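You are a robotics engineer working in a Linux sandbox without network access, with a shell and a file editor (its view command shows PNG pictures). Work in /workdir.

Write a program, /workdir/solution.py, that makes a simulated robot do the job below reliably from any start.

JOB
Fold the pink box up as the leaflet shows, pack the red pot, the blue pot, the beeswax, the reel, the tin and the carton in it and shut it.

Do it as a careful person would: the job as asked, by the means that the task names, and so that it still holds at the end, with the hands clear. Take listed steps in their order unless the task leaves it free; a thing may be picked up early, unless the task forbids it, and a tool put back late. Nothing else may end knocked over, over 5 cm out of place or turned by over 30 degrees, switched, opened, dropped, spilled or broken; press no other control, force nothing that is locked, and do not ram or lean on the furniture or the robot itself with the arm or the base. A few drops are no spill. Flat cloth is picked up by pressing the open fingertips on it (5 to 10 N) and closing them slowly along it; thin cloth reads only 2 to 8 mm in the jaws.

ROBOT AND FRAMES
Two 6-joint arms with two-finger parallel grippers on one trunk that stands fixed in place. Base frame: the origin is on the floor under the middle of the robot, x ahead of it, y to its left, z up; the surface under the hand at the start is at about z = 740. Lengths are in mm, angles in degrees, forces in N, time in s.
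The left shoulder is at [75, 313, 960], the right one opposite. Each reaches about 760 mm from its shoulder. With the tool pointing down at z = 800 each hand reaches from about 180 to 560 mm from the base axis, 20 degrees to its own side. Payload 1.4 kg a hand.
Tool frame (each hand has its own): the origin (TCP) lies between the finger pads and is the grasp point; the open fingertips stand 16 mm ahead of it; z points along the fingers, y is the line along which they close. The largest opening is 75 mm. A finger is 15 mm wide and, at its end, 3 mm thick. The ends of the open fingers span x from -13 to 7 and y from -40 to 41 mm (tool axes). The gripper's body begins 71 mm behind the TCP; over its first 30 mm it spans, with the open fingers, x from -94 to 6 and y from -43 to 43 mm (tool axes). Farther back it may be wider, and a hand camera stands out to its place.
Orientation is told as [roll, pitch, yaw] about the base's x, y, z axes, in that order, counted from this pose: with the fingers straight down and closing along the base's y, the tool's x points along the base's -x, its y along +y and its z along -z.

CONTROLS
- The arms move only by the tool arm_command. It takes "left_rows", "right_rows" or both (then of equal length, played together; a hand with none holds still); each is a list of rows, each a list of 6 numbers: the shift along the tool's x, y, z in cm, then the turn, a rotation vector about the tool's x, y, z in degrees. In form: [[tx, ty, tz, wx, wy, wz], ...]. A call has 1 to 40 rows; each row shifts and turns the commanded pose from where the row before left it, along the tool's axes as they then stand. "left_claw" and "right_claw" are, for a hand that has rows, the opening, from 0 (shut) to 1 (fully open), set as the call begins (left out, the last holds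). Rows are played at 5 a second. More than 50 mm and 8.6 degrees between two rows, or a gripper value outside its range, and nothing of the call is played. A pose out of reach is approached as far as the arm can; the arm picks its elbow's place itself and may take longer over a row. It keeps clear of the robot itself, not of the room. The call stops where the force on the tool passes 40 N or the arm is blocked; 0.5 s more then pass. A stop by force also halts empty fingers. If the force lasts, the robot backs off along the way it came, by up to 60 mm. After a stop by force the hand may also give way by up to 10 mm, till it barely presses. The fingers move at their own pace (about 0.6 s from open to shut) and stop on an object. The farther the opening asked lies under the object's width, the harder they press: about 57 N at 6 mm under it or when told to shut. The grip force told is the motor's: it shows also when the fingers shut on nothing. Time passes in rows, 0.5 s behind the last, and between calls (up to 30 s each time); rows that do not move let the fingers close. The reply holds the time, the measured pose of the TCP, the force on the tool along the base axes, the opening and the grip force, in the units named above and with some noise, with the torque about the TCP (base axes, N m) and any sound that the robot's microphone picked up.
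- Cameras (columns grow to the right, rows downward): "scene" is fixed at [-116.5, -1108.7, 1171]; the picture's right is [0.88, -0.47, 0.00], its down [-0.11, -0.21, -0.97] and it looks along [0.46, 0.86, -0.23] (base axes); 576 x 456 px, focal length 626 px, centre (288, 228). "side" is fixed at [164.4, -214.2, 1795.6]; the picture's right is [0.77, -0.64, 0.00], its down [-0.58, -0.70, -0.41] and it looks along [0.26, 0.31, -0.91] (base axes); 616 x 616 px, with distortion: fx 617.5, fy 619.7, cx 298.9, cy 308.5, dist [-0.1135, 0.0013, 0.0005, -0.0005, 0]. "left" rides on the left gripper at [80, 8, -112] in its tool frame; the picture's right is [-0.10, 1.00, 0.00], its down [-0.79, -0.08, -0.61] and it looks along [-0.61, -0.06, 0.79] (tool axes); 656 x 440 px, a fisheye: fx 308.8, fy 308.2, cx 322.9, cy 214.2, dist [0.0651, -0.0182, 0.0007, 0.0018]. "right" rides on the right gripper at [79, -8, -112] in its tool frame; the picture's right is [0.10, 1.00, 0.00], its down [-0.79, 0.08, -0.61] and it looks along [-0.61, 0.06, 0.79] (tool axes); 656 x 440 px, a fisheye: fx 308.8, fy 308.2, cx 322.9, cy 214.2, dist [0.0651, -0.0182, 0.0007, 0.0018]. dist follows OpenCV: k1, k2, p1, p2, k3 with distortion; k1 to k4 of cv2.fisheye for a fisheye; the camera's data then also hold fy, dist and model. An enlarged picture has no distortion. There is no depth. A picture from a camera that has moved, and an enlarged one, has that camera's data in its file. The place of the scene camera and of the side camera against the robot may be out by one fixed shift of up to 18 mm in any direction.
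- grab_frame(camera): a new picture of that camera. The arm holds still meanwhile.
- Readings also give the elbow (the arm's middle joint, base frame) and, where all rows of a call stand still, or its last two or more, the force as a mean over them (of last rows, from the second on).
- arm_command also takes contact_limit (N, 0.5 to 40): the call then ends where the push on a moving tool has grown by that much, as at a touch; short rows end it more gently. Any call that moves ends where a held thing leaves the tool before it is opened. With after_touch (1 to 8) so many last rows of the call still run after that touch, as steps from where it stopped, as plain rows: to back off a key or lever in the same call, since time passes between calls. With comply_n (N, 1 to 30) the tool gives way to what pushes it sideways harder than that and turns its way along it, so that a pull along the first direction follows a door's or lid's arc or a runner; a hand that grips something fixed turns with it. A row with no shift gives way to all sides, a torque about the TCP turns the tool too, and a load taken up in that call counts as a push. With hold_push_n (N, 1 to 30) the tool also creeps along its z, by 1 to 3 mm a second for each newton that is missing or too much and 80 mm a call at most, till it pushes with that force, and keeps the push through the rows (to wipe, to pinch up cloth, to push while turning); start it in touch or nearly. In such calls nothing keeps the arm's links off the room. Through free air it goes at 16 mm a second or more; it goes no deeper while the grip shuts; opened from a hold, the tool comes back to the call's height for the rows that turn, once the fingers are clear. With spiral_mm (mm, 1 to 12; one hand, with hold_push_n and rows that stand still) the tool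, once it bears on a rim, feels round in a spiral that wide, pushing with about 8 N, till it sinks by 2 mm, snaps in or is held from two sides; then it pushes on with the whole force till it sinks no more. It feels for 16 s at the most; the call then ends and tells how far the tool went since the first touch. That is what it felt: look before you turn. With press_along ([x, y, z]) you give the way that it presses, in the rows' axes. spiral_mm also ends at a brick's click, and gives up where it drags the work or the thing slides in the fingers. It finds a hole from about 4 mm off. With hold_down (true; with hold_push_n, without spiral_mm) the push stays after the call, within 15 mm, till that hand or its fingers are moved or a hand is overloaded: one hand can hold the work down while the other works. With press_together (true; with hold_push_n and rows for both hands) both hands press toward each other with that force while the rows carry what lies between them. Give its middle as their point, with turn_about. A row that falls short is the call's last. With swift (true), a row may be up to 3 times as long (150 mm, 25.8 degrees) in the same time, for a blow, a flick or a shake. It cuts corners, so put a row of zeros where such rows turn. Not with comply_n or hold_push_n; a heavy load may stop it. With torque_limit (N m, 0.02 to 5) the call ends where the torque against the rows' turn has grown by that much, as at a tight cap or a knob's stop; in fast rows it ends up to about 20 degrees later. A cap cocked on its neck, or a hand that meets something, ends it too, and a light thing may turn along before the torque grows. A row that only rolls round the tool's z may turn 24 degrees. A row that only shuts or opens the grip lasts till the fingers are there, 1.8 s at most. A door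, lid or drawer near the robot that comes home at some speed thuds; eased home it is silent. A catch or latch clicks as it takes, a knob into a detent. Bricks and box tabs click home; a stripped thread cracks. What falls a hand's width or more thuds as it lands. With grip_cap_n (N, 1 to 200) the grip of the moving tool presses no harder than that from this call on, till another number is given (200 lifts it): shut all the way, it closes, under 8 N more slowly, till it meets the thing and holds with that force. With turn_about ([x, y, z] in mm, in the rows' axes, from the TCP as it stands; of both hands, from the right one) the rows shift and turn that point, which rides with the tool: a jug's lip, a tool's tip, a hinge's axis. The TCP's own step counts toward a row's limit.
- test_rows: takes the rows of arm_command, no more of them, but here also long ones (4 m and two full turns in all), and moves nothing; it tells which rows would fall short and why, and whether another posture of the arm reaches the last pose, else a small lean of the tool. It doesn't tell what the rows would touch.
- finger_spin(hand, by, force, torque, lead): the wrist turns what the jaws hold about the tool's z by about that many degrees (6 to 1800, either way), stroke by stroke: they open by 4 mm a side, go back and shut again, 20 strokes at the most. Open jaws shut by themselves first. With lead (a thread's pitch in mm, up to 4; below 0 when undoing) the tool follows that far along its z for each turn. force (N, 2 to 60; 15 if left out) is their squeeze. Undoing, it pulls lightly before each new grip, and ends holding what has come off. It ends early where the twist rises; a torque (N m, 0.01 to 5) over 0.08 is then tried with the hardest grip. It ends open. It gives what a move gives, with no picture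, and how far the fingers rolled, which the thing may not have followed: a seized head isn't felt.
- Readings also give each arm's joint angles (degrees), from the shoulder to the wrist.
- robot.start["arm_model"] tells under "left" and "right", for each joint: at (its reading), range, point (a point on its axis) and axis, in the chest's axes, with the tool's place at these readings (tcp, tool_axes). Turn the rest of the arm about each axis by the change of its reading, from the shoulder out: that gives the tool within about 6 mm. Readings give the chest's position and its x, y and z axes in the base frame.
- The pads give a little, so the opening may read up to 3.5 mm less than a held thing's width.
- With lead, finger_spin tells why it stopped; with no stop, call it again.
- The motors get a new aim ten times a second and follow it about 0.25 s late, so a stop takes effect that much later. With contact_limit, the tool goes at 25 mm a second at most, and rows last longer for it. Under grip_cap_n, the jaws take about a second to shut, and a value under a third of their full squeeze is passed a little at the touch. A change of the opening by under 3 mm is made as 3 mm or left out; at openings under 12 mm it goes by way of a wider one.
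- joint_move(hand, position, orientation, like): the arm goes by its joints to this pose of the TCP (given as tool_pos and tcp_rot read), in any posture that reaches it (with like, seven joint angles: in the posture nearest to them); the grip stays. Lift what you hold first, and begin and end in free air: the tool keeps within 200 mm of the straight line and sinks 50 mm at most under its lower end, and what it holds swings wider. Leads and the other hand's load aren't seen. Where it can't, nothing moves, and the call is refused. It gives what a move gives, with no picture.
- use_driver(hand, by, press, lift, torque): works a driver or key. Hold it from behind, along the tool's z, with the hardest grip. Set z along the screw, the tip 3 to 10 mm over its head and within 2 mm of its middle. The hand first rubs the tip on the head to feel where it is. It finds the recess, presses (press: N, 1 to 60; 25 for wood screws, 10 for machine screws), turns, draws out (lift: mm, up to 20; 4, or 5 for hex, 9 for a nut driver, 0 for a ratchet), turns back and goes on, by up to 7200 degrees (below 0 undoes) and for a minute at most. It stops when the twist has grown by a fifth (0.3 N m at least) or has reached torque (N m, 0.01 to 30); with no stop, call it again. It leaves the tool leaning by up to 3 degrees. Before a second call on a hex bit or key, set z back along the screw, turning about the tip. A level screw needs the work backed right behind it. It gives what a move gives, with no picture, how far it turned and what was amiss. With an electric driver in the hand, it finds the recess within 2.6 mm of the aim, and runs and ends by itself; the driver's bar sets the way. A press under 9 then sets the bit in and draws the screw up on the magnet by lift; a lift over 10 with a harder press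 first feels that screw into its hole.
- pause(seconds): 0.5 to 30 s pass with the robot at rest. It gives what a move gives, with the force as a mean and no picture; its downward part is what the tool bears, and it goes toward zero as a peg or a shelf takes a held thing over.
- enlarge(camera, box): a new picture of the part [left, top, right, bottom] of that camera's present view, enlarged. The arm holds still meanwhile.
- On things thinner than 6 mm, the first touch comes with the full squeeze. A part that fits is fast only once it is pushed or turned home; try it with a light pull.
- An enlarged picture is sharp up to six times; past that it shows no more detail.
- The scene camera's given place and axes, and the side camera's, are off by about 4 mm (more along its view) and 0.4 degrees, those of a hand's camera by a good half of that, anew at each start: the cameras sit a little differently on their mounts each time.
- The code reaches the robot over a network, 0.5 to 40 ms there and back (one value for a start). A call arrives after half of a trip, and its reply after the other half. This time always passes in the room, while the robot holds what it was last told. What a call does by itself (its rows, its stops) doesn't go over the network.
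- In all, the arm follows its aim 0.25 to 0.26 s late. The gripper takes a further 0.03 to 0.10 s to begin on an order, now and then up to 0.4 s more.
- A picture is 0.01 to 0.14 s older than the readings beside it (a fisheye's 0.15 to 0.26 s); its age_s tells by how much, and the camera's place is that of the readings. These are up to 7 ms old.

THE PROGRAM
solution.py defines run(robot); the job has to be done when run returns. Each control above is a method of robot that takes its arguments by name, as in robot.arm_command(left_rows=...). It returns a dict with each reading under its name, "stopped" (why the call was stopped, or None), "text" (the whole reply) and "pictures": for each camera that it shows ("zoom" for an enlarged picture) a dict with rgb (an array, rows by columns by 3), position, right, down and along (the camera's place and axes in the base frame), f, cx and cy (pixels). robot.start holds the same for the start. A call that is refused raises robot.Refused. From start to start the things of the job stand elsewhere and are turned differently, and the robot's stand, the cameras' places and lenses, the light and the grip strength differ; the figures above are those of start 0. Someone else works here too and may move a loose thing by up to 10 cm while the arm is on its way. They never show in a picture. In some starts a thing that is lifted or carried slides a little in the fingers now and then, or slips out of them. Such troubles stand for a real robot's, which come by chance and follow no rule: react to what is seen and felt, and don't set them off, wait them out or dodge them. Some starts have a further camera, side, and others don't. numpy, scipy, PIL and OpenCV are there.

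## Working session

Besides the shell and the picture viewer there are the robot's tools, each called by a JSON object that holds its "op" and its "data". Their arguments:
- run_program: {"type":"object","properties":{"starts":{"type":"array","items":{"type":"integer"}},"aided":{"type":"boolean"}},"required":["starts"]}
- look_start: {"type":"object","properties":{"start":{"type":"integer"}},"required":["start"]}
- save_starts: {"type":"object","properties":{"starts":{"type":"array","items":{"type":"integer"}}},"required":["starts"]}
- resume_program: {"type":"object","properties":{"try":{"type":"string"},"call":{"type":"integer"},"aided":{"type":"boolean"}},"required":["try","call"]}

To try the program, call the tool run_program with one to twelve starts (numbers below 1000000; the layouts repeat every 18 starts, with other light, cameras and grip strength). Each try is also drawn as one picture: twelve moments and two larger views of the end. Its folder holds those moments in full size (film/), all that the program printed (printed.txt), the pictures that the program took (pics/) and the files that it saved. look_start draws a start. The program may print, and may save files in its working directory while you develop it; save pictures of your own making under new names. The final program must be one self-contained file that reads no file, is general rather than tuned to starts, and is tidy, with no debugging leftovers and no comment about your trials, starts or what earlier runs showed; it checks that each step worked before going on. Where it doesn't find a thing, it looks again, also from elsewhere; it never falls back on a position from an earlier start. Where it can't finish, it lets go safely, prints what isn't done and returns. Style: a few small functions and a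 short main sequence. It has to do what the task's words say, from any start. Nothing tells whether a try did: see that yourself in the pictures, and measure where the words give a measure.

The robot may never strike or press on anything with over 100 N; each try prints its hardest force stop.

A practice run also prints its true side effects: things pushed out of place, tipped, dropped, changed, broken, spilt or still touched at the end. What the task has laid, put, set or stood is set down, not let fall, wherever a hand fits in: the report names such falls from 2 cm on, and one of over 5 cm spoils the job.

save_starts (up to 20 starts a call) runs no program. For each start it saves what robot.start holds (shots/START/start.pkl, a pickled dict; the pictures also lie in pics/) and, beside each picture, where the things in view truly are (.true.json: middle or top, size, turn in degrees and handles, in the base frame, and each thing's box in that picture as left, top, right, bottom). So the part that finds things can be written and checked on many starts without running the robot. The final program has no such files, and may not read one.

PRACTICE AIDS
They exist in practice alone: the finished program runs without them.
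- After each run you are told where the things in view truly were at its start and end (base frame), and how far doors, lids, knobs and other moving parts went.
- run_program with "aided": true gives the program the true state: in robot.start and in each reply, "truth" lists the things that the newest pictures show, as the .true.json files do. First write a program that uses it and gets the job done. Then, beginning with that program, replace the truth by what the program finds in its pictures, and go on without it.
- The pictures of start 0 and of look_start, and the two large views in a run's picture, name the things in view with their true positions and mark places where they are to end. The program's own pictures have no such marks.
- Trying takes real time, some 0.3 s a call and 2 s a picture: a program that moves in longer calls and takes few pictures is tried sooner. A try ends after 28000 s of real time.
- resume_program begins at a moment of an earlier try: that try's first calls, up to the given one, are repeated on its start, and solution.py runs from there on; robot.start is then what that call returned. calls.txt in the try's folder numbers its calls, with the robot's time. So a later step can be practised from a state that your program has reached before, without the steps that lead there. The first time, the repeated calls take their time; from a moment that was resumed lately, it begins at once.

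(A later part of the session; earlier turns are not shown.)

```bash
cd /workdir; ls; ls dev; wc -l dev/*.py; cat mk.sh; cat dev/a_base.py dev/b_arm.py
```

```text
__pycache__
dev
mk.sh
mont.py
pics
runs
shots
solution.py
start0
summ.py
a_base.py
b_arm.py
base.py
bot0.py
c_box.py
cal1.py
cam.py
d_dev.py
e1.py
e2.py
e3.py
e4.py
e5.py
e6.py
e7.py
f_sk.py
fit0.py
off.py
  101 dev/a_base.py
  180 dev/b_arm.py
   79 dev/base.py
   31 dev/bot0.py
  152 dev/c_box.py
   37 dev/cal1.py
   34 dev/cam.py
  100 dev/d_dev.py
   23 dev/e1.py
   24 dev/e2.py
   39 dev/e3.py
   60 dev/e4.py
   31 dev/e5.py
   81 dev/e6.py
   10 dev/e7.py
  144 dev/f_sk.py
   70 dev/fit0.py
   43 dev/off.py
 1239 total
#!/bin/bash
cd /workdir/dev; cat a_base.py b_arm.py c_box.py d_dev.py "$@" > ../solution.py; python3 -m py_compile ../solution.py
import numpy as np
import cv2
from scipy.optimize import least_squares
from scipy.spatial.transform import Rotation as Rot

HANDS = ('left', 'right')
DOWN = np.diag([-1.0, 1.0, -1.0])
TABLE = 740.0
TIP = 16.0
U, V, UP = np.eye(3)


class Failed(Exception):
    pass


def rotv(v):
    return cv2.Rodrigues(np.radians(np.asarray(v, float)))[0]


def vec(R):
    return np.degrees(Rot.from_matrix(R).as_rotvec())


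def unit(v):
    return np.asarray(v, float) / np.linalg.norm(v)


def pose(p, R=np.eye(3)):
    T = np.eye(4)
    T[:3, :3], T[:3, 3] = R, p
    return T


def inv(T):
    return pose(-T[:3, :3].T @ T[:3, 3], T[:3, :3].T)


def apply(T, X):
    return np.asarray(X, float) @ T[:3, :3].T + T[:3, 3]


def about(point, v):
    R = rotv(v)
    return pose(point - R @ point, R)


def flat_pose(x, y, yaw):
    return pose([x, y, TABLE], rotv([0, 0, yaw]))


def rpy(r, p, y):
    return Rot.from_euler('xyz', [r, p, y], degrees=True).as_matrix() @ DOWN


def blend(A, B, t):
    return pose(A[:3, 3] + t * (B[:3, 3] - A[:3, 3]), A[:3, :3] @ rotv(t * vec(A[:3, :3].T @ B[:3, :3])))


def gap(A, B):
    return np.linalg.norm(A[:3, 3] - B[:3, 3]), np.linalg.norm(vec(A[:3, :3].T @ B[:3, :3]))


def read_pose(r, h):
    return pose(r[h + '_tool_pos'], rpy(*r[h + '_tcp_rot']))


def cam_pose(pic):
    return pose(pic['position'], Rot.from_matrix(np.array([pic['right'], pic['down'], pic['along']]).T).as_matrix())


def project(pic, c):
    """Pixels of points given in the camera's frame."""
    x, y, z = c[..., 0], c[..., 1], c[..., 2]
    k = pic.get('dist')
    if pic.get('model') == 'fisheye':
        r = np.hypot(x, y) + 1e-9
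        t = np.arctan2(r, z)
        s = t * (1 + t**2 * (k[0] + t**2 * (k[1] + t**2 * (k[2] + t**2 * k[3])))) / r
    else:
        s = 1 / np.maximum(z, 1.0)
        if k is not None:
            r2 = np.minimum((x * x + y * y) * s * s, 1.5)
            s = s * (1 + r2 * (k[0] + r2 * k[1]))
    return np.stack([pic['f'] * x * s + pic['cx'], pic.get('fy', pic['f']) * y * s + pic['cy']], -1)


def tool_at(tip, line, up, camera):
    """The tool's pose from the place between its fingertips, its closing line, the way up its fingers and its camera's side."""
    z = -unit(up)
    y = unit(line - z * np.dot(line, z))
    y = y * np.sign(np.cross(y, z) @ camera)
    return pose(np.asarray(tip) - TIP * z, np.array([np.cross(y, z), y, z]).T)


def sin(a):
    return np.sin(np.radians(a))


def cos(a):
    return np.cos(np.radians(a))


REAL = [0, 1, 3, 4, 5, 6]
LAG = np.array([0.15, 0.85, 0.55, 0.4, 0.42, 0.4])
STIFF = np.array([70, 70, 70, 11, 11, 10.0])
NO_PUSH = np.zeros(6)


class Arm:
    """One arm: its chain of joints, its calibration and the command it follows."""

    def __init__(self, start, name):
        m, chest = start['arm_model'][name], np.array(start['chest position'])
        self.name = name
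        self.q0 = np.array(m['at'])[REAL]
        self.lo, self.hi = np.array(m['range'])[REAL].T
        self.points = np.array(m['point'])[REAL] + chest
        self.axes = np.array([unit(a) for a in np.array(m['axis'])[REAL]])
        self.T0 = pose(np.array(m['tcp']) + chest, Rot.from_matrix(np.array(m['tool_axes']).T).as_matrix())
        self.offset = np.zeros(6)
        self.mount = inv(read_pose(start, name)) @ cam_pose(start['pictures'][name])
        self.read(start)
        self.resync()
        self.adrift = True

    def chain(self, q):
        T, pts, axs = np.eye(4), np.empty((6, 3)), np.empty((6, 3))
        for i, d in enumerate(q - self.q0):
            pts[i], axs[i] = apply(T, self.points[i]), T[:3, :3] @ self.axes[i]
            T = T @ about(self.points[i], self.axes[i] * d)
        return T @ self.T0, pts, axs

    def solve(self, T, q, margin=0.0):
        q = np.array(q, float)
        for _ in range(30):
            F, pts, axs = self.chain(q)
            e = np.r_[T[:3, 3] - F[:3, 3], 200 * cv2.Rodrigues(T[:3, :3] @ F[:3, :3].T)[0].ravel()]
            if np.linalg.norm(e) < 0.05:
                break
            J = np.vstack([np.cross(axs, F[:3, 3] - pts).T, 200 * axs.T])
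            d = np.degrees(J.T @ np.linalg.solve(J @ J.T + 20 * np.eye(6), e))
            q = np.clip(q + d / max(1, np.abs(d).max() / 25), self.lo + margin, self.hi - margin)
        return q, np.linalg.norm(e)

    def sag(self, q):
        T, pts, axs = self.chain(q)
        lever = np.cross(apply(T, [-35, 0, -100]) - pts, [0, 0, -1])
        return (lever * axs).sum(1) * np.array([0, 0, 0, 0.005, 0.004, 0])

    def true(self, q):
        return self.chain(q + self.offset + self.sag(q))[0]

    def joints(self, T, seed, margin=3.0):
        q, err = self.solve(T, seed + self.offset, margin)
        return q - self.offset - self.sag(q), err

    def read(self, r):
        self.q = self.solve(read_pose(r, self.name), np.array(r[self.name + '_joint angles'])[REAL], -5)[0]
        self.force = np.array(r.get(self.name + '_mean force', r[self.name + '_wrist_force']))
        self.opening = r[self.name + '_opening']

    def resync(self):
        self.aim, self.lead, self.push = self.q.copy(), np.zeros(6), NO_PUSH

    def give(self, q):
        """Degrees that the joints give per newton at the fingertips."""
        T, pts, axs = self.chain(q)
        return np.degrees(np.hstack([np.cross(axs, apply(T, [0, 0, TIP]) - pts), axs]) / 1000 / STIFF[:, None])

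    def command(self, aim, lead, push):
        return self.chain(aim + lead + self.give(aim) @ push)[0]

    @property
    def load(self):
        """The force that the fingertips exert, from how far the joints are held back."""
        G, w = self.give(self.q), 1 / (LAG + 0.2)
        return np.linalg.lstsq(G[:, :3] * w[:, None], (self.aim + G @ self.push - self.q) * w, rcond=None)[0]

    @property
    def now(self):
        return self.true(self.q)

    @property
    def goal(self):
        return self.true(self.aim)

    def rows(self, path):
        """Rows that lead through the joint path, ahead of it by the joints' friction."""
        rows, states, aim, lead = [], [], self.aim, self.lead
        last = self.command(aim, lead, self.push)
        for q, push in path:
            lead = np.clip(lead + 3 * (q - aim), -LAG, LAG)
            aim, T = q, self.command(q, lead, push)
            D, last = inv(last) @ T, T
            rows.append([float(x) for x in np.r_[D[:3, 3] / 10, vec(D[:3, :3])]])
            states.append((aim, lead, push))
        return rows, states


class Bot:
    def __init__(self, robot):
        self.robot, self.reply = robot, robot.start
        self.arms = {h: Arm(robot.start, h) for h in HANDS}

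    def take(self, reply):
        self.reply = reply
        for a in self.arms.values():
            a.read(reply)

    def plan(self, ways, step, turn):
        paths = {h: [(self.arms[h].aim, self.arms[h].push)] for h in ways}
        for i in range(max(map(len, ways.values()))):
            legs, n = {}, 1
            for h, way in ways.items():
                w, (q, push) = way[min(i, len(way) - 1)], paths[h][-1]
                B, end = w if isinstance(w, tuple) else (w, NO_PUSH)
                legs[h] = self.arms[h].true(q), B, push, np.r_[end, NO_PUSH][:6]
                d, a = gap(*legs[h][:2])
                n = max(n, int(np.ceil(max(d / step, a / turn, np.linalg.norm(end[:3] - push[:3]) / 1.5) - 0.05)))
            for h, (A, B, push, end) in legs.items():
                for t in np.arange(1, n + 1) / n:
                    q, err = self.arms[h].joints(blend(A, B, t), paths[h][-1][0])
                    paths[h].append((q, push + t * (end - push)))
                if err > 3:
                    raise Failed(f'the {h} hand does not reach {B[:3, 3].round()} ({err:.0f}, {q.round()})')
        return {h: p[1:] for h, p in paths.items()}

    def play(self, paths, hold=0, **options):
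        made = {h: self.arms[h].rows(p + p[-1:] * hold) for h, p in paths.items()}
        total = len(next(iter(made.values()))[0])
        for i in range(0, total, 40):
            r = self.robot.arm_command(**{h + '_rows': m[0][i:i + 40] for h, m in made.items()}, **options)
            self.take(r)
            short = [k for k in r if 'out of reach' in k]
            for h, m in made.items():
                arm = self.arms[h]
                arm.aim, arm.lead, arm.push = m[1][min(i + 40, total) - 1]
                if r['stopped'] or any(k.startswith(h) for k in short):
                    arm.resync()
                    arm.adrift = True
            if r['stopped'] or short:
                print('   stop:', r['stopped'], [(k, r[k]) for k in short])
                return False
        return True

    def go(self, step=36, turn=6, **kw):
        ways = {h: kw.pop(h) for h in HANDS if h in kw}
        ways = {h: w if isinstance(w, list) else [w] for h, w in ways.items()}
        return self.play(self.plan(ways, step, turn), **kw)

    def swing(self, **kw):
        """Through free air, by the joints."""
        ends = {}
        for h in HANDS:
            if h in kw:
                arm, T = self.arms[h], kw.pop(h)
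                q, err = arm.joints(T, arm.aim)
                if err > 3:
                    raise Failed(f'the {h} hand does not reach {T[:3, 3].round()} ({err:.0f}, {q.round()})')
                ends[h] = q
        n = 1
        while True:
            paths = {h: list(np.linspace(self.arms[h].aim, q, n + 1)) for h, q in ends.items()}
            poses = [[self.arms[h].chain(q)[0] for q in p] for h, p in paths.items()]
            worst = max(max(d / 36, a / 6) for p in poses for d, a in map(gap, p, p[1:]))
            if worst <= 1:
                return self.play({h: [(q, NO_PUSH) for q in p[1:]] for h, p in paths.items()}, **kw)
            n = max(n + 1, int(n * worst))

    def anchor(self, h):
        """In free air, make the robot's own command the one that is known here."""
        arm = self.arms[h]
        if arm.adrift:
            T = arm.chain(arm.aim)[0]
            turn = Rot.from_matrix(T[:3, :3] @ DOWN).as_euler('xyz', degrees=True)
            self.take(self.robot.joint_move(hand=h, position=T[:3, 3].tolist(), orientation=turn.tolist()))
            arm.lead, arm.push, arm.adrift = np.zeros(6), NO_PUSH, False

    def picture(self, h):
        return self.robot.grab_frame(camera=h)['pictures'][h]
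```

```bash
cd /workdir; cat dev/c_box.py dev/d_dev.py dev/f_sk.py dev/e7.py; cat dev/off.py; cat mont.py
```

```text
CARD = 3.0


def mirrored(half):
    return half + [(-u, v) for u, v in half[::-1]]


def blank():
    """The blank's panels: parent, a point on the crease, its axis, the outline and the outline's creased sides."""
    panels = {
        'base': (None, (0, 0), (1, 0), mirrored([(76.5, 81.5), (76.5, -81.5)]), {0, 1, 2, 3}),
        'front': ('base', (0, -81.5), (-1, 0), mirrored([(78, -81.5), (78, -129.5)]), {1, 3}),
        'top': ('front', (0, -129.5), (-1, 0), mirrored([(73.4, -129.5), (73.4, -135.5)]), {1, 3}),
        'inner': ('top', (0, -135.5), (-1, 0), mirrored([(73.2, -135.5), (71, -182.7), (57.5, -182.7), (57.5, -185.7), (26, -185.7), (26, -182.7)]), {11}),
        'back': ('base', (0, 81.5), (1, 0), mirrored([(76.5, 129.5), (76.5, 81.5)]), {1, 3}),
        'lid': ('back', (0, 129.5), (1, 0), mirrored([(72.2, 283), (72.2, 129.5)]), {0, 1, 2, 3}),
        'flap': ('lid', (0, 283), (1, 0), mirrored([(55.7, 322.6), (67.5, 283)]), {1}),
    }
    for s, n in ((1, '+'), (-1, '-')):
        for name, parent, point, axis, outline, creased in (
                ('side', 'base', (76.5, 0), (0, -s), [(76.5, 78.7), (124.3, 78.7), (124.3, -78.5), (76.5, -78.5)], {0, 2, 3}),
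                ('fear', 'side' + n, (0, -78.5), (-1, 0), [(79.7, -78.5), (122.7, -78.5), (122.7, -118.7), (112.8, -138), (79.7, -138)], {0}),
                ('bear', 'side' + n, (0, 78.7), (1, 0), [(79.7, 78.7), (122.7, 78.7), (122.7, 113.6), (112.6, 134), (79.7, 134)], {0}),
                ('wing', 'lid', (72.2, 0), (0, -s), [(72.2, 276), (112.2, 261), (112.2, 180.4), (106.4, 168), (98, 155), (89.6, 144), (83, 139), (72.2, 136.7)], {7})):
            panels[name + n] = (parent, (s * point[0], point[1]), axis, [(s * u, v) for u, v in outline], creased)
    return panels


PANELS = blank()
NAMES = list(PANELS)
SLOTS = [[(s * 23.8, -72.9), (s * 60.3, -72.9), (s * 60.3, -77.5), (s * 23.8, -77.5)] for s in (1, -1)]


def panel_poses(angles):
    out = {'base': np.eye(4)}
    for n, (parent, point, axis, _, _) in PANELS.items():
        if parent:
            out[n] = out[parent] @ about(np.array([*point, CARD / 2]), np.array([*axis, 0]) * angles.get(n, 0.0))
    return out


def cut_edges(spacing=4.0):
    """Points on the cut edges of the flat blank, with outward normals and their panel's number."""
    out = []
    shapes = [(i, p[3], p[4], 1) for i, p in enumerate(PANELS.values())] + [(0, s, (), -1) for s in SLOTS]
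    for i, outline, creased, sign in shapes:
        P = np.array(outline, float)
        sign *= np.sign(cv2.contourArea(P.astype(np.float32), True))
        for j, (a, b) in enumerate(zip(P, np.roll(P, -1, 0))):
            length = np.linalg.norm(b - a)
            if j not in creased and length > 4:
                t, k = (b - a) / length, max(1, int((length - 2) / spacing))
                out += [[*(a + t * (1 + (m + 0.5) / k * (length - 2))), sign * t[1], -sign * t[0], i] for m in range(k)]
    out = np.array(out)
    zero = np.zeros((len(out), 1))
    return np.hstack([out[:, :2], zero]), np.hstack([out[:, 2:4], zero]), out[:, 4].astype(int)


EDGE_P, EDGE_N, EDGE_PANEL = cut_edges()


def inside(outline, P):
    A = np.array(outline, float)
    B = np.roll(A, -1, 0)
    x, y = P[:, :1], P[:, 1:2]
    cross = ((A[:, 1] > y) != (B[:, 1] > y)) & (x < A[:, 0] + (y - A[:, 1]) * (B[:, 0] - A[:, 0]) / (B[:, 1] - A[:, 1] + 1e-9))
    return cross.sum(1) % 2 == 1


class View:
    """A picture made ready for finding the border of pink card."""

    def __init__(self, pic):
        self.pic = pic
        f = pic['rgb'].astype(np.float32)
        self.pink = np.dstack([f[..., 0] + f[..., 2] - 2 * f[..., 1], f.mean(2)])
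        dark = (cv2.GaussianBlur(f, (0, 0), 1.5).max(2) < 75).astype(np.uint8)
        self.dark = cv2.dilate(cv2.morphologyEx(dark, cv2.MORPH_OPEN, np.ones((9, 9), np.uint8)), np.ones((9, 9), np.uint8))

    def border(self, q, n, reach):
        s = np.arange(-reach - 3, reach + 3.01, 0.5)
        g = (q[:, None] + n[:, None] * s[None, :, None] - 0.5).astype(np.float32)
        m, light = cv2.remap(self.pink, g[..., 0], g[..., 1], cv2.INTER_LINEAR).transpose(2, 0, 1)
        d = np.zeros_like(m)
        d[:, 2:-2] = m[:, :-4] + m[:, 1:-3] - m[:, 3:-1] - m[:, 4:]
        score = d * (np.roll(m / (light + 8), 5, 1) > 0.2) * np.exp(-0.5 * (s / reach) ** 2)
        i, k = np.arange(len(q)), score[:, 6:-6].argmax(1) + 6
        w = np.maximum(np.stack([d[i, k + j] for j in range(-3, 4)], 1) - 0.3 * d[i, k][:, None], 0)
        found = q + n * (s[k] + 0.5 * (w @ np.arange(-3, 4)) / (w.sum(1) + 1e-6))[:, None]
        ok = (score[i, k] > 0.45 * np.maximum(m[i, k - 5], 15)) & self.free(found)
        return found, ok

    def free(self, q):
        H, W = self.dark.shape
        ok = (q[:, 0] > 4) & (q[:, 0] < W - 4) & (q[:, 1] > 4) & (q[:, 1] < H - 4)
        ok[ok] = self.dark[q[ok, 1].astype(int), q[ok, 0].astype(int)] == 0
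        return ok

    def match(self, C, angles, reach):
        """Edge points of the model (C: the camera in the box's frame) paired with pixels."""
        poses = panel_poses(angles)
        T = np.array([poses[n] for n in NAMES])
        eye = np.array([apply(inv(t), C[:3, 3]) for t in T])
        P = EDGE_P + np.outer(eye[EDGE_PANEL, 2] > CARD / 2, [0, 0, CARD])
        X, N = place(T, P, EDGE_PANEL), np.einsum('nij,nj->ni', T[EDGE_PANEL, :3, :3], EDGE_N)
        sight = eye[EDGE_PANEL] - P
        seen = np.abs(sight[:, 2]) > 0.1 * np.linalg.norm(sight, axis=1)
        for i, n in enumerate(NAMES):
            L = apply(inv(T[i]), X)
            t = (CARD / 2 - L[:, 2]) / (eye[i, 2] - L[:, 2])
            seen &= ~((t > 0) & (t < 1) & (EDGE_PANEL != i) & inside(PANELS[n][3], L + t[:, None] * (eye[i] - L)))
        K = inv(C)
        q = project(self.pic, apply(K, X))
        seen &= self.free(q) & (apply(K, X)[:, 2] > 10)
        k = np.flatnonzero(seen)
        if not len(k):
            return P[k], k, q[k], q[k], k
        t = project(self.pic, apply(K, X[k] + np.cross(N[k], T[EDGE_PANEL[k], :3, 2]))) - q[k]
        n = t[:, ::-1] * [-1, 1] / np.linalg.norm(t, axis=1)[:, None]
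        n *= np.sign(((project(self.pic, apply(K, X[k] + N[k])) - q[k]) * n).sum(1))[:, None]
        found, ok = self.border(q[k], n, reach)
        return P[k][ok], EDGE_PANEL[k][ok], found[ok], n[ok], EDGE_PANEL[k]

    def misfit(self, C, T, matched):
        P, panel, found, n, _ = matched
        return ((project(self.pic, apply(inv(C), place(T, P, panel))) - found) * n).sum(1)


def place(T, P, panel):
    return np.einsum('nij,nj->ni', T[panel, :3, :3], P) + T[panel, :3, 3]


def stack(angles):
    poses = panel_poses(angles)
    return np.array([poses[n] for n in NAMES])


def nudge(x):
    return pose(x[:3], rotv(x[3:6]))


def fit_flat(view, C):
    """The camera's pose against the flat blank, from a rough one."""
    T = stack({})
    for reach in (40, 30, 20, 12, 8, 5, 3, 3):
        m = view.match(C, {}, reach)
        s = least_squares(lambda x: np.r_[view.misfit(C @ nudge(x), T, m), x / [6, 6, 6, 4, 4, 4] * reach / 8],
                          np.zeros(6), loss='cauchy', f_scale=max(0.5, reach / 6), max_nfev=12)
        C = C @ nudge(s.x)
    return C, m, s.fun[:-6]


import pickle, sys
np.set_printoptions(suppress=True, precision=1, linewidth=170)
LOG = open('log.txt', 'w', buffering=1)
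SHORT = {'left side': 'side-', 'right side': 'side+', 'left front ear': 'fear-', 'right front ear': 'fear+', 'left back ear': 'bear-', 'right back ear': 'bear+',
         'left lid wing': 'wing-', 'right lid wing': 'wing+', 'front wall': 'front', 'wall top': 'top', 'inner wall': 'inner', 'back wall': 'back', 'lid': 'lid', 'lid flap': 'flap'}


def print(*a):
    LOG.write(' '.join(str(x) for x in a) + '\n')


def truth(r):
    t = {x['name']: x for x in r.get('truth', [])}
    b = t.get('pink box')
    return (b and (*b['centre'], b['yaw'], b['tilt'])), {SHORT[k[9:]]: v['now'] for k, v in t.items() if k[9:] in SHORT}


def true_box(r):
    b = truth(r)[0]
    return flat_pose(b[0], b[1], b[3])


def tip_pose(p, yaw, lean=(0, 0), at=(0, 0, TIP)):
    """lean: where the fingers point, as degrees toward +x and +y."""
    R = rotv([lean[1], -lean[0], 0]) @ rpy(0, 0, yaw)
    return pose(np.asarray(p, float) - R @ at, R)


def report(bot, tag, B, hands=HANDS):
    s = f'{tag:10s} t={bot.reply["time_s"]:.0f}'
    for h in hands:
        a = bot.arms[h]
        n, g = apply(inv(B) @ a.now, [0, 0, TIP]), apply(inv(B) @ a.goal, [0, 0, TIP])
        s += f' | {h[0]} tip {n} d {n - g} F {-B[:3, :3].T @ a.force} L {B[:3, :3].T @ a.load} o{a.opening:.0f}'
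    b, ang = truth(bot.reply)
    print(s, '|', b, {k: round(v) for k, v in ang.items() if abs(v) > .5})


def snap(bot, B, cam='side', w=170, at=(0, 0, 20)):
    p = bot.robot.start['pictures'].get(cam) or bot.cams[cam]
    c = apply(inv(cam_pose(p)) @ B, at)
    q, r = project(p, c), w / c[2] * p['f']
    H, W = p['rgb'].shape[:2]
    return bot.robot.enlarge(camera=cam, box=[int(max(0, q[0] - r)), int(max(0, q[1] - r)), int(min(W, q[0] + r)), int(min(H, q[1] + r))])


def quick_cal(bot):
    B = true_box(bot.robot.start)
    c = B[:2, 3]
    bot.swing(left=pose([260, 400, 960], DOWN), right=pose([260, -400, 960], DOWN), left_claw=0, right_claw=0)
    shots = {h: [] for h in HANDS}
    bot.anchor('left'); bot.anchor('right')
    for yaw, lean, p in ((30, (0, 0), (300, 130, 880)), (100, (0, -20), (290, 110, 810)), (0, (20, 0), (420, 130, 800)), (70, (15, -15), (430, 110, 860)), (50, (25, 15), (350, 170, 810))):
        bot.swing(**{h: tip_pose([p[0], s * p[1] + c[1] * .5, p[2]], -s * yaw, (lean[0], s * lean[1])) for h, s in zip(HANDS, (1, -1))}, hold=1)
        for h in HANDS:
            arm = bot.arms[h]
            v = View(bot.picture(h))
            C, m, r = fit_flat(v, inv(B) @ arm.now @ arm.mount)
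            shots[h].append((arm.q, C))
    for h in HANDS:
        arm, mount = bot.arms[h], bot.arms[h].mount

        def f(x):
            arm.offset, arm.mount = x[:6], mount @ nudge(x[6:])
            D = [inv(arm.true(q) @ arm.mount) @ B @ C for q, C in shots[h]]
            return np.r_[np.ravel([np.r_[d[:3, 3], 4 * vec(d[:3, :3])] for d in D]), x[:6] / 2, x[6:9] / 2, x[9:] / .25]
        s = least_squares(f, np.zeros(12))
        print(h, s.x, np.sqrt((f(s.x)[:-12] ** 2).mean()).round(2))
    return B


class Counted:
    def __init__(self, robot, n=0, start=None):
        self.r, self.n, self.start = robot, n, start or robot.start

    def __getattr__(self, k):
        def call(**kw):
            self.n += 1
            return getattr(self.r, k)(**kw)
        return call


def checkpoint(bot, name):
    bot.take(bot.robot.pause(seconds=0.5))
    keep = {k: v for k, v in bot.__dict__.items() if k not in ('robot', 'arms') and not hasattr(v, '__dict__')}
    pickle.dump((bot.robot.n, bot.robot.start, {h: a.__dict__ for h, a in bot.arms.items()}, keep), open(f'ck_{name}.pkl', 'wb'))
    print('CHECKPOINT', name, bot.robot.n)


def resume(robot, run, name):
    import glob
    n, start, arms, keep = pickle.load(open(glob.glob(f'/workdir/runs/{run}*/ck_{name}.pkl')[0], 'rb'))
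    bot = Bot(Counted(robot, n, start))
    bot.__dict__.update(keep)
    for h in HANDS:
        bot.arms[h].__dict__.update(arms[h])
    bot.take(robot.start)
    return bot


HOME = (380.0, -40.0)


def turned(a, b, angle):
    return a * cos(angle) + b * sin(angle)


def named(kind, s):
    return kind + '+-'[s < 0]


def look(bot):
    bot.box, bot.angles = true_box(bot.reply), truth(bot.reply)[1]


def finger(bot, tip, line, up, camera, half=0.0, force=(0, 0, 0)):
    """A waypoint in the box's frame: the fingertip `half` along the closing line lies at tip and exerts force."""
    R = bot.box[:3, :3]
    F = R @ np.asarray(force, float)
    return bot.box @ tool_at(tip - line * half, line, up, camera), np.r_[F, np.cross(R @ line * half, F)]


def move(bot, h, way, opening=None, **options):
    if opening is not None:
        options[h + '_claw'] = float(np.clip(opening / 75, 0, 1))
    return bot.go(**{h: way}, **options)


def reach(bot, h, way, opening=None, **options):
    if opening is not None:
        options[h + '_claw'] = float(np.clip(opening / 75, 0, 1))
    ok = bot.swing(**{h: way[0]}, **options)
    bot.anchor(h)
    return ok


def own(bot, h):
    """The box's axis that points to this hand's side."""
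    return V if h == bot.back else -V


def near(bot):
    return -U * np.sign(bot.box[0, 0])


def hold(bot, h, v, lean=30, press=20):
    up = turned(UP, own(bot, h), lean)
    at = lambda z, f=0: finger(bot, np.array([0, v, z]), V, up, near(bot), 0, -f * UP)
    reach(bot, h, at(100), 0)
    move(bot, h, [at(15), at(3), at(3, press)], step=20, hold=1)
    report(bot, 'hold', bot.box, [h])


def let_go(bot, h, height=100):
    arm = bot.arms[h]
    T = pose([0, 0, 3]) @ arm.now
    move(bot, h, [T, pose([0, 0, height]) @ T], step=25)


def park(bot, h):
    s = 1 if h == 'left' else -1
    reach(bot, h, (pose([300, 340 * s, 900], DOWN),))


def drag(bot, press=9):
    look(bot)
    goal = flat_pose(HOME[0], HOME[1] * (1 if bot.back == 'left' else -1), 0 if bot.back == 'left' else 180)
    start = bot.box
    spots = {bot.front: -40 * near(bot) + [0, -108, 3], bot.back: -40 * near(bot) + [0, 240, 3]}
    ups = {h: unit(np.r_[-0.25 * unit((apply(start, p) - bot.arms[h].points[0])[:2]), 1]) for h, p in spots.items()}
    def at(h, B, z=0, f=0, pull=np.zeros(3)):
        return tool_at(apply(B, spots[h] + z * UP), V, ups[h], -U), -f * UP + pull
    bot.swing(**{h: at(h, start, 60)[0] for h in HANDS}, left_claw=0, right_claw=0)
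    ways = {}
    for h in HANDS:
        pull = 0.37 * press * unit(apply(goal, spots[h]) - apply(start, spots[h]))
        ways[h] = [at(h, start, 10), at(h, start), at(h, start, 0, press), at(h, start, 0, press, pull)]
        ways[h] += [at(h, blend(start, goal, t), 0, press, pull) for t in (0.25, 0.5, 0.75, 1)] + [at(h, goal, 0, press)]
    bot.go(**ways, step=12)
    report(bot, 'dragged', goal)
    bot.go(**{h: [pose([0, 0, 3]) @ bot.arms[h].now, pose([0, 0, 80]) @ bot.arms[h].now] for h in HANDS})
    report(bot, 'off', goal)


def pry(bot, h, name, out, crease, width, along, camera, tilt=0, press=20, grip=12, top=28):
    arm, angle = bot.arms[h], bot.angles[name]
    a = 6 if angle < 6 else min(66 - width * cos(angle), 30)
    span = a + width * cos(angle)
    def at(w, roll, lift=0, f=0):
        up = turned(turned(UP, -out, roll), camera, tilt)
        return finger(bot, along + out * (crease - a) + UP * (3 + 5.5 * sin(tilt) + lift), turned(out, UP, roll), up, camera, -w / 2 - 1, -f * UP)
    reach(bot, h, at(span + 9, -3, 70), span + 9, grip_cap_n=200)
    move(bot, h, [at(span + 9, -3, 8), at(span + 9, -3, 0, 4), at(span + 9, -3, 0, press)], step=20)
    move(bot, h, at(span - 2, -3, 0, press), 0, hold=4, grip_cap_n=grip)
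    for roll in (top / 2, top):
        move(bot, h, at(arm.opening - 2, roll, 0, press), turn=2)
        report(bot, f'rolled {roll}', bot.box, [h])
        if arm.opening < 30:
            break
    w = arm.opening
    move(bot, h, at(w, roll, 0, 2))
    move(bot, h, [at(w + 15, roll, 15), at(w + 15, 10, 70)], w + 25, grip_cap_n=200)
    report(bot, 'pried', bot.box, [h])


def overfold(bot, h, name, out, crease, width, along, camera, peak, tilt=20, roll=6, tau=0.2):
    line, up = turned(out, -UP, roll), turned(turned(UP, out, roll), camera, tilt)
    r = width - 12
    def at(x, z, f=(0, 0)):
        return finger(bot, along + out * (crease + x) + UP * (1.5 + z + 5.5 * sin(tilt)), line, up, camera, 37.5, f[0] * out + f[1] * UP)
    def on(t, load=1):
        f = load * tau / (width - 8) * 1000 * np.array([-sin(t), cos(t)])
        if t < 90:
            return at(width * cos(t) + 2, max(2, width * sin(t) - 12), f + [-2 * cos(t) * load, 0])
        return at(r * cos(t) + 1.5 * sin(t), r * sin(t) - 1.5 * cos(t), f)
    angle = bot.angles[name]
    x = width * cos(angle) + 12
    reach(bot, h, at(x, 75), 75)
    move(bot, h, [at(x, max(3, width * sin(angle) - 14)), on(angle, 0), on(angle, 0.7)], step=20)
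    report(bot, 'touch', bot.box, [h])
    for t in (45, 70, 90, 120, 140, peak):
        if t > angle + 5:
            move(bot, h, on(t), step=6, hold=1)
            report(bot, f'at {t}', bot.box, [h])
    move(bot, h, [on(130, 0.5), on(100, 0), at(18, width - 8), at(20, 75)], step=10)
    report(bot, 'rest', bot.box, [h])


def fold_sides(bot):
    h = bot.front
    hold(bot, bot.back, 55)
    for s in (1, -1):
        name = named('side', s)
        for _ in range(5):
            look(bot)
            if bot.angles[name] < 22:
                pry(bot, h, name, s * U, 76.5, 48, -55 * V, -V)
        for peak in (150, 160, 170):
            look(bot)
            if 12 < bot.angles[name] < 86:
                overfold(bot, h, name, s * U, 76.5, 48, -30 * V, -V, peak, 20 if s * U @ near(bot) < 0 else 8)
    let_go(bot, bot.back)

def run(robot):
    bot = Bot(Counted(robot))
    quick_cal(bot)
    bot.front, bot.back = 'right', 'left'
    drag(bot)
    look(bot)
    checkpoint(bot, 'home')
    fold_sides(bot)
    checkpoint(bot, 'sides')
import pickle, json, sys
exec(open('/workdir/dev/a_base.py').read()); exec(open('/workdir/dev/b_arm.py').read()); exec(open('/workdir/dev/c_box.py').read())
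np.set_printoptions(suppress=True, precision=1, linewidth=170)
def start(n): return pickle.load(open(f'/workdir/shots/{n}/start.pkl','rb'))
def things(n):
    out={}
    import glob
    for f in glob.glob(f'/workdir/shots/{n}/pics/*.true.json'):
        d=json.load(open(f))
        for t in (d if isinstance(d,list) else d.get('things',d)): out.setdefault(t['name'],t)
    return out

def hand_points(w=0):
    P=[]
    for s in (1,-1):
        for x,t,z in ((5.5,1.7,16),(-5.5,1.7,16),(6,5,0),(-15,5,0),(6,6.5,-10),(-26,6.5,-10),(6,15,-34),(-48,15,-34),(6,24,-52),(-94,10,-55)):
            P.append((x,s*(w/2+t),z))
        P+=[(x,s*43,z) for x in (8,-94,-45) for z in (-71,-88)]
    P+=[(-44+29*np.cos(a),29*np.sin(a),z) for a in np.arange(8)*np.pi/4 for z in (-110,-150,-195)]
    P+=[(88+a,b,-118+c) for a in (-20,20) for b in (-25,25) for c in (-20,20)]
    return np.array(P,float)
def body(arm,q,w=0):
    """points with radii"""
    T,p,x=arm.chain(q)
    H=apply(T,hand_points(w))
    j5=p[4]+x[4]*((apply(T,[-44,0,-170])-p[4])@x[4])*0
    S=[(p[2]+t*(p[3]-p[2]),32) for t in np.linspace(0,1,7)]+[(p[4],35),(p[3],38)]
    return np.vstack([np.c_[H,np.zeros(len(H))],[[*a,r] for a,r in S]])
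def plate_gap(S):
    d=np.c_[S[:,0]-170, np.abs(S[:,1])-425, np.maximum(S[:,2]-885,0*S[:,2]-1e3)]
    out=np.linalg.norm(np.maximum(d,0),axis=1)+np.minimum(d.max(1),0)
    return (out-S[:,3]).min()
def ik(arm,T,seed=None):
    best=None
    for s in ([seed] if seed is not None else [])+[np.array([a,50,80,40,90,r],float) for a in (np.degrees(np.arctan2(T[1,3]-arm.points[0][1],T[0,3]-60)),) for r in (0,70,-70)]:
        q,e=arm.solve(T,s)
        if best is None or e<best[1]: best=(q,e)
        if e<.5: break
    q,e=best
    return q,(np.minimum(q-arm.lo,arm.hi-q).min() if e<.5 else -e)
def frame(y,z,tip):
    y,z=unit(y),unit(z)
    return pose(np.asarray(tip)-TIP*z,np.array([np.cross(y,z),y,z]).T)
import sys,glob
from PIL import Image
d=sorted(glob.glob(f'runs/{sys.argv[1]}*'))[int(sys.argv[5]) if len(sys.argv)>5 else 0]
pat=sys.argv[2] if len(sys.argv)>2 else 'zoom'
fs=sorted(glob.glob(f'{d}/pics/*{pat}.png'))
if len(sys.argv)>3 and sys.argv[3]!='all': fs=eval(f'fs[{sys.argv[3]}]') if ':' in sys.argv[3] else [fs[int(i)] for i in sys.argv[3].split(',')]
w=int(sys.argv[4]) if len(sys.argv)>4 else 400
ims=[Image.open(f) for f in fs]; ims=[i.resize((w,int(i.height*w/i.width))) for i in ims]
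c=min(len(ims),1650//w); h=max(i.height for i in ims)
W=Image.new('RGB',(w*c,h*((len(ims)+c-1)//c)))
for k,i in enumerate(ims): W.paste(i,(w*(k%c),h*(k//c)))
W.save('pics/m1.png'); print([f.split('/')[-1][:-4] for f in fs])
```

View /workdir/start0/pics/000_side.png

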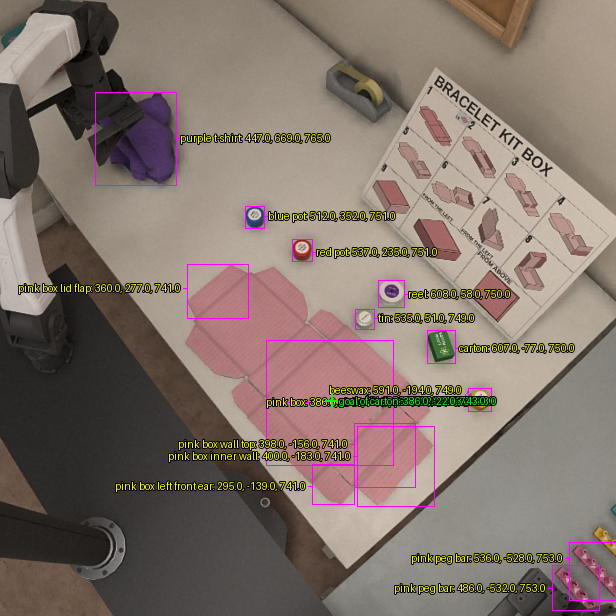

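View /workdir/start0/pics/000_scene.png

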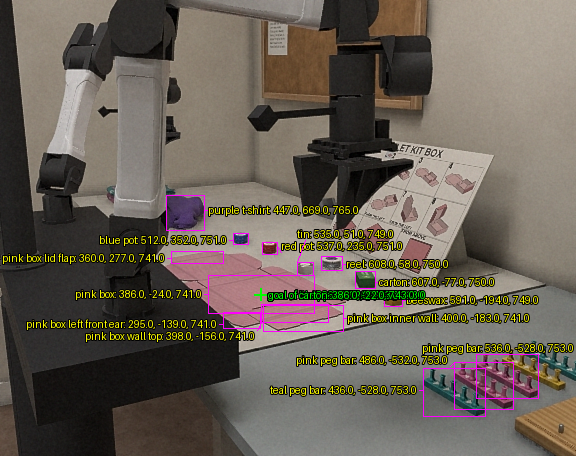

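```bash
cd /workdir; ls pics | head -80; ls runs; cat runs/020_start7/log.txt; cat shots/0/pics/000_side.true.json | head -c 6000
```

```text
m1.png
r1.png
002_start1
003_start3
004_start0
005_start0
005_start5
006_start3
007_start0
008_start0
009_start0
010_start5
011_start12
012_start0
013_start0
014_start4
015_start4
016_start4
017_start4
018_start4
019_start4
020_start7
left [-1.   2.  -2.6  3.6  1.1 -0.2  0.1 -2.4 -2.3 -0.  -0.1 -0.1] 0.99
right [ 0.6  1.6 -2.2  2.2  2.5 -2.5  0.8  1.5  1.4  0.1  0.1 -0. ] 0.8
dragged    t=30 | l tip [ 24.2 234.1   0.5] d [-15.6  -5.9  -2.5] F [  1.6   0.5 -12.4] L [  2.3   1.2 -10.3] o0 | r tip [  50.9 -112.7    1.9] d [11.  -4.6 -1.1] F [-3.   1.3 -7.6] L [-2.9  0.4 -5. ] o0 | (390.0, -56.0, 742.0, 5.0, 0) {}
off        t=32 | l tip [ 23.8 232.   81.7] d [-0.3 -2.2  1.2] F [0.7 0.4 1. ] L [ 0.3  0.3 -0.6] o0 | r tip [  51.9 -115.6   82.3] d [ 1.1 -2.8  0.4] F [-0.1 -0.1  1.9] L [ 0.1  0.6 -0.7] o0 | (390.0, -56.0, 742.0, 5.0, 0) {}
CHECKPOINT home 22
hold       t=40 | l tip [-6.8 60.5 -4.9] d [-6.7  5.4 -7.9] F [  0.   -0.6 -23.9] L [  0.2   0.3 -18.6] o0 | (390.0, -56.0, 741.0, 5.0, 0) {}
{"time_s": 0.0, "things": [{"name": "pink box", "centre": [386.0, -24.0, 741.0], "size": [153.0, 163.0, 3.0], "yaw": 5.0, "tilt": 0, "foot_top_z": [740.0, 743.0], "box": [266, 340, 393, 465]}, {"name": "red pot", "centre": [537.0, 235.0, 751.0], "size": [38.0, 38.0, 22.0], "yaw": -177.0, "tilt": 0, "foot_top_z": [740.0, 762.0], "box": [292, 239, 312, 261]}, {"name": "pink box inside", "top": [386.0, -22.0, 743.0], "size": [126.0, 126.0], "yaw": 5.0}, {"name": "blue pot", "centre": [512.0, 352.0, 751.0], "size": [38.0, 38.0, 22.0], "yaw": 20.0, "tilt": 0, "foot_top_z": [740.0, 762.0], "box": [245, 206, 264, 228]}, {"name": "beeswax", "centre": [591.0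, -194.0, 749.0], "size": [35.0, 40.0, 18.0], "yaw": 19.0, "tilt": 0, "foot_top_z": [740.0, 758.0], "box": [468, 388, 491, 411]}, {"name": "reel", "centre": [608.0, 58.0, 750.0], "size": [46.0, 46.0, 20.0], "yaw": 126.0, "tilt": 0, "foot_top_z": [740.0, 760.0], "box": [378, 280, 404, 307]}, {"name": "tin", "centre": [535.0, 51.0, 749.0], "size": [35.0, 35.0, 19.0], "yaw": -180.0, "tilt": 0, "foot_top_z": [740.0, 759.0], "box": [355, 309, 374, 329]}, {"name": "carton", "centre": [607.0, -77.0, 750.0], "size": [50.0, 34.0, 21.0], "yaw": 64.0, "tilt": 0, "foot_top_z": [740.0, 761.0], "box": [427, 330, 455, 363]}, {"name": "purple t-shirt", "centre": [447.0, 669.0, 765.0], "corners": [[552.0, 754.0, 744.0], [395.0, 778.0, 744.0], [383.0, 581.0, 748.0], [449.0, 550.0, 758.0]], "top_z": 814.0, "own_corners": [[380.0, 667.0, 742.0], [446.0, 644.0, 767.0], [424.0, 749.0, 741.0], [426.0, 591.0, 741.0]], "lies_open": 0.2, "neck": [517.0, 741.0, 741.0], "box": [95, 92, 176, 185]}, {"name": "teal peg bar", "centre": [436.0, -528.0, 753.0], "size": [99.0, 16.0, 26.0], "yaw": -87.0, "tilt": 0, "foot_top_z": [740.0, 766.0]}, {"name": "pink peg bar", "centre": [486.0, -532.0, 753.0], "size": [99.0, 16.0, 26.0], "yaw": 88.0, "tilt": 0, "foot_top_z": [740.0, 766.0], "box": [552, 565, 599, 610]}, {"name": "pink box lid flap", "centre": [360.0, 277.0, 741.0], "handles": [[359.0, 290.0, 741.0]], "moves": "turns", "axis": [1.0, 0.09, 0.0], "pivot": [362.0, 258.0, 741.0], "now": 0.0, "shut_open": [90.0, 0.0], "box": [187, 264, 248, 318]}, {"name": "pink peg bar", "centre": [536.0, -528.0, 753.0], "size": [99.0, 16.0, 26.0], "yaw": -89.0, "tilt": 0, "foot_top_z": [740.0, 766.0], "box": [569, 542, 622, 600]}, {"name": "pink box inner wall", "centre": [400.0, -183.0, 741.0], "handles": [[401.0, -199.0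, 741.0]], "moves": "turns", "axis": [-1.0, -0.09, 0.0], "pivot": [398.0, -159.0, 741.0], "now": 0.0, "shut_open": [90.0, 0.0], "box": [357, 426, 434, 506]}, {"name": "pink box left front ear", "centre": [295.0, -139.0, 741.0], "handles": [[307.0, -161.0, 741.0]], "moves": "turns", "axis": [-1.0, -0.09, 0.0], "pivot": [292.0, -110.0, 741.0], "now": -0.0, "shut_open": [90.0, 0.0], "box": [312, 464, 354, 504]}, {"name": "pink box wall top", "centre": [398.0, -156.0, 741.0], "moves": "turns", "axis": [-1.0, -0.09, 0.0], "pivot": [397.0, -153.0, 741.0], "now": -0.0, "shut_open": [90.0, 0.0], "box": [354, 423, 415, 487]}]}
```

```bash
cd /workdir; ls runs/002_start1/pics runs/003_start3/pics runs/004_start0/pics | head -80; cat runs/020_start7/calls.txt | head -40
```

```text
runs/002_start1/pics:
000_left.json
000_left.png
000_right.json
000_right.png
000_scene.json
000_scene.png
000_side.json
000_side.png
001_zoom.json
001_zoom.png
002_zoom.json
002_zoom.png
003_zoom.json
003_zoom.png
004_zoom.json
004_zoom.png
005_zoom.json
005_zoom.png
006_zoom.json
006_zoom.png

runs/003_start3/pics:
000_left.json
000_left.png
000_right.json
000_right.png
000_scene.json
000_scene.png
000_side.json
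000_side.png
001_zoom.json
001_zoom.png
002_zoom.json
002_zoom.png
003_zoom.json
003_zoom.png
004_zoom.json
004_zoom.png
005_left.json
005_left.png
006_right.json
006_right.png
007_scene.json
007_scene.png

runs/004_start0/pics:
000_left.json
000_left.png
000_right.json
000_right.png
000_scene.json
000_scene.png
000_side.json
000_side.png
041_zoom.json
041_zoom.png
1 2.2 s arm_command
2 3.0 s joint_move
3 3.7 s joint_move
4 6.7 s arm_command
5 6.7 s grab_frame
6 6.8 s grab_frame
7 10.3 s arm_command
8 10.4 s grab_frame
9 10.5 s grab_frame
10 14.9 s arm_command
11 14.9 s grab_frame
12 15.1 s grab_frame
13 18.4 s arm_command
14 18.4 s grab_frame
15 18.5 s grab_frame
16 20.8 s arm_command
17 20.8 s grab_frame
18 21.0 s grab_frame
19 24.3 s arm_command
20 30.1 s arm_command
21 32.5 s arm_command
22 33.5 s pause
23 35.2 s arm_command
24 40.0 s arm_command
```

```bash
cd /workdir; python3 mont.py 003 zoom all 800
```

```text
['001_zoom', '002_zoom', '003_zoom', '004_zoom']
```

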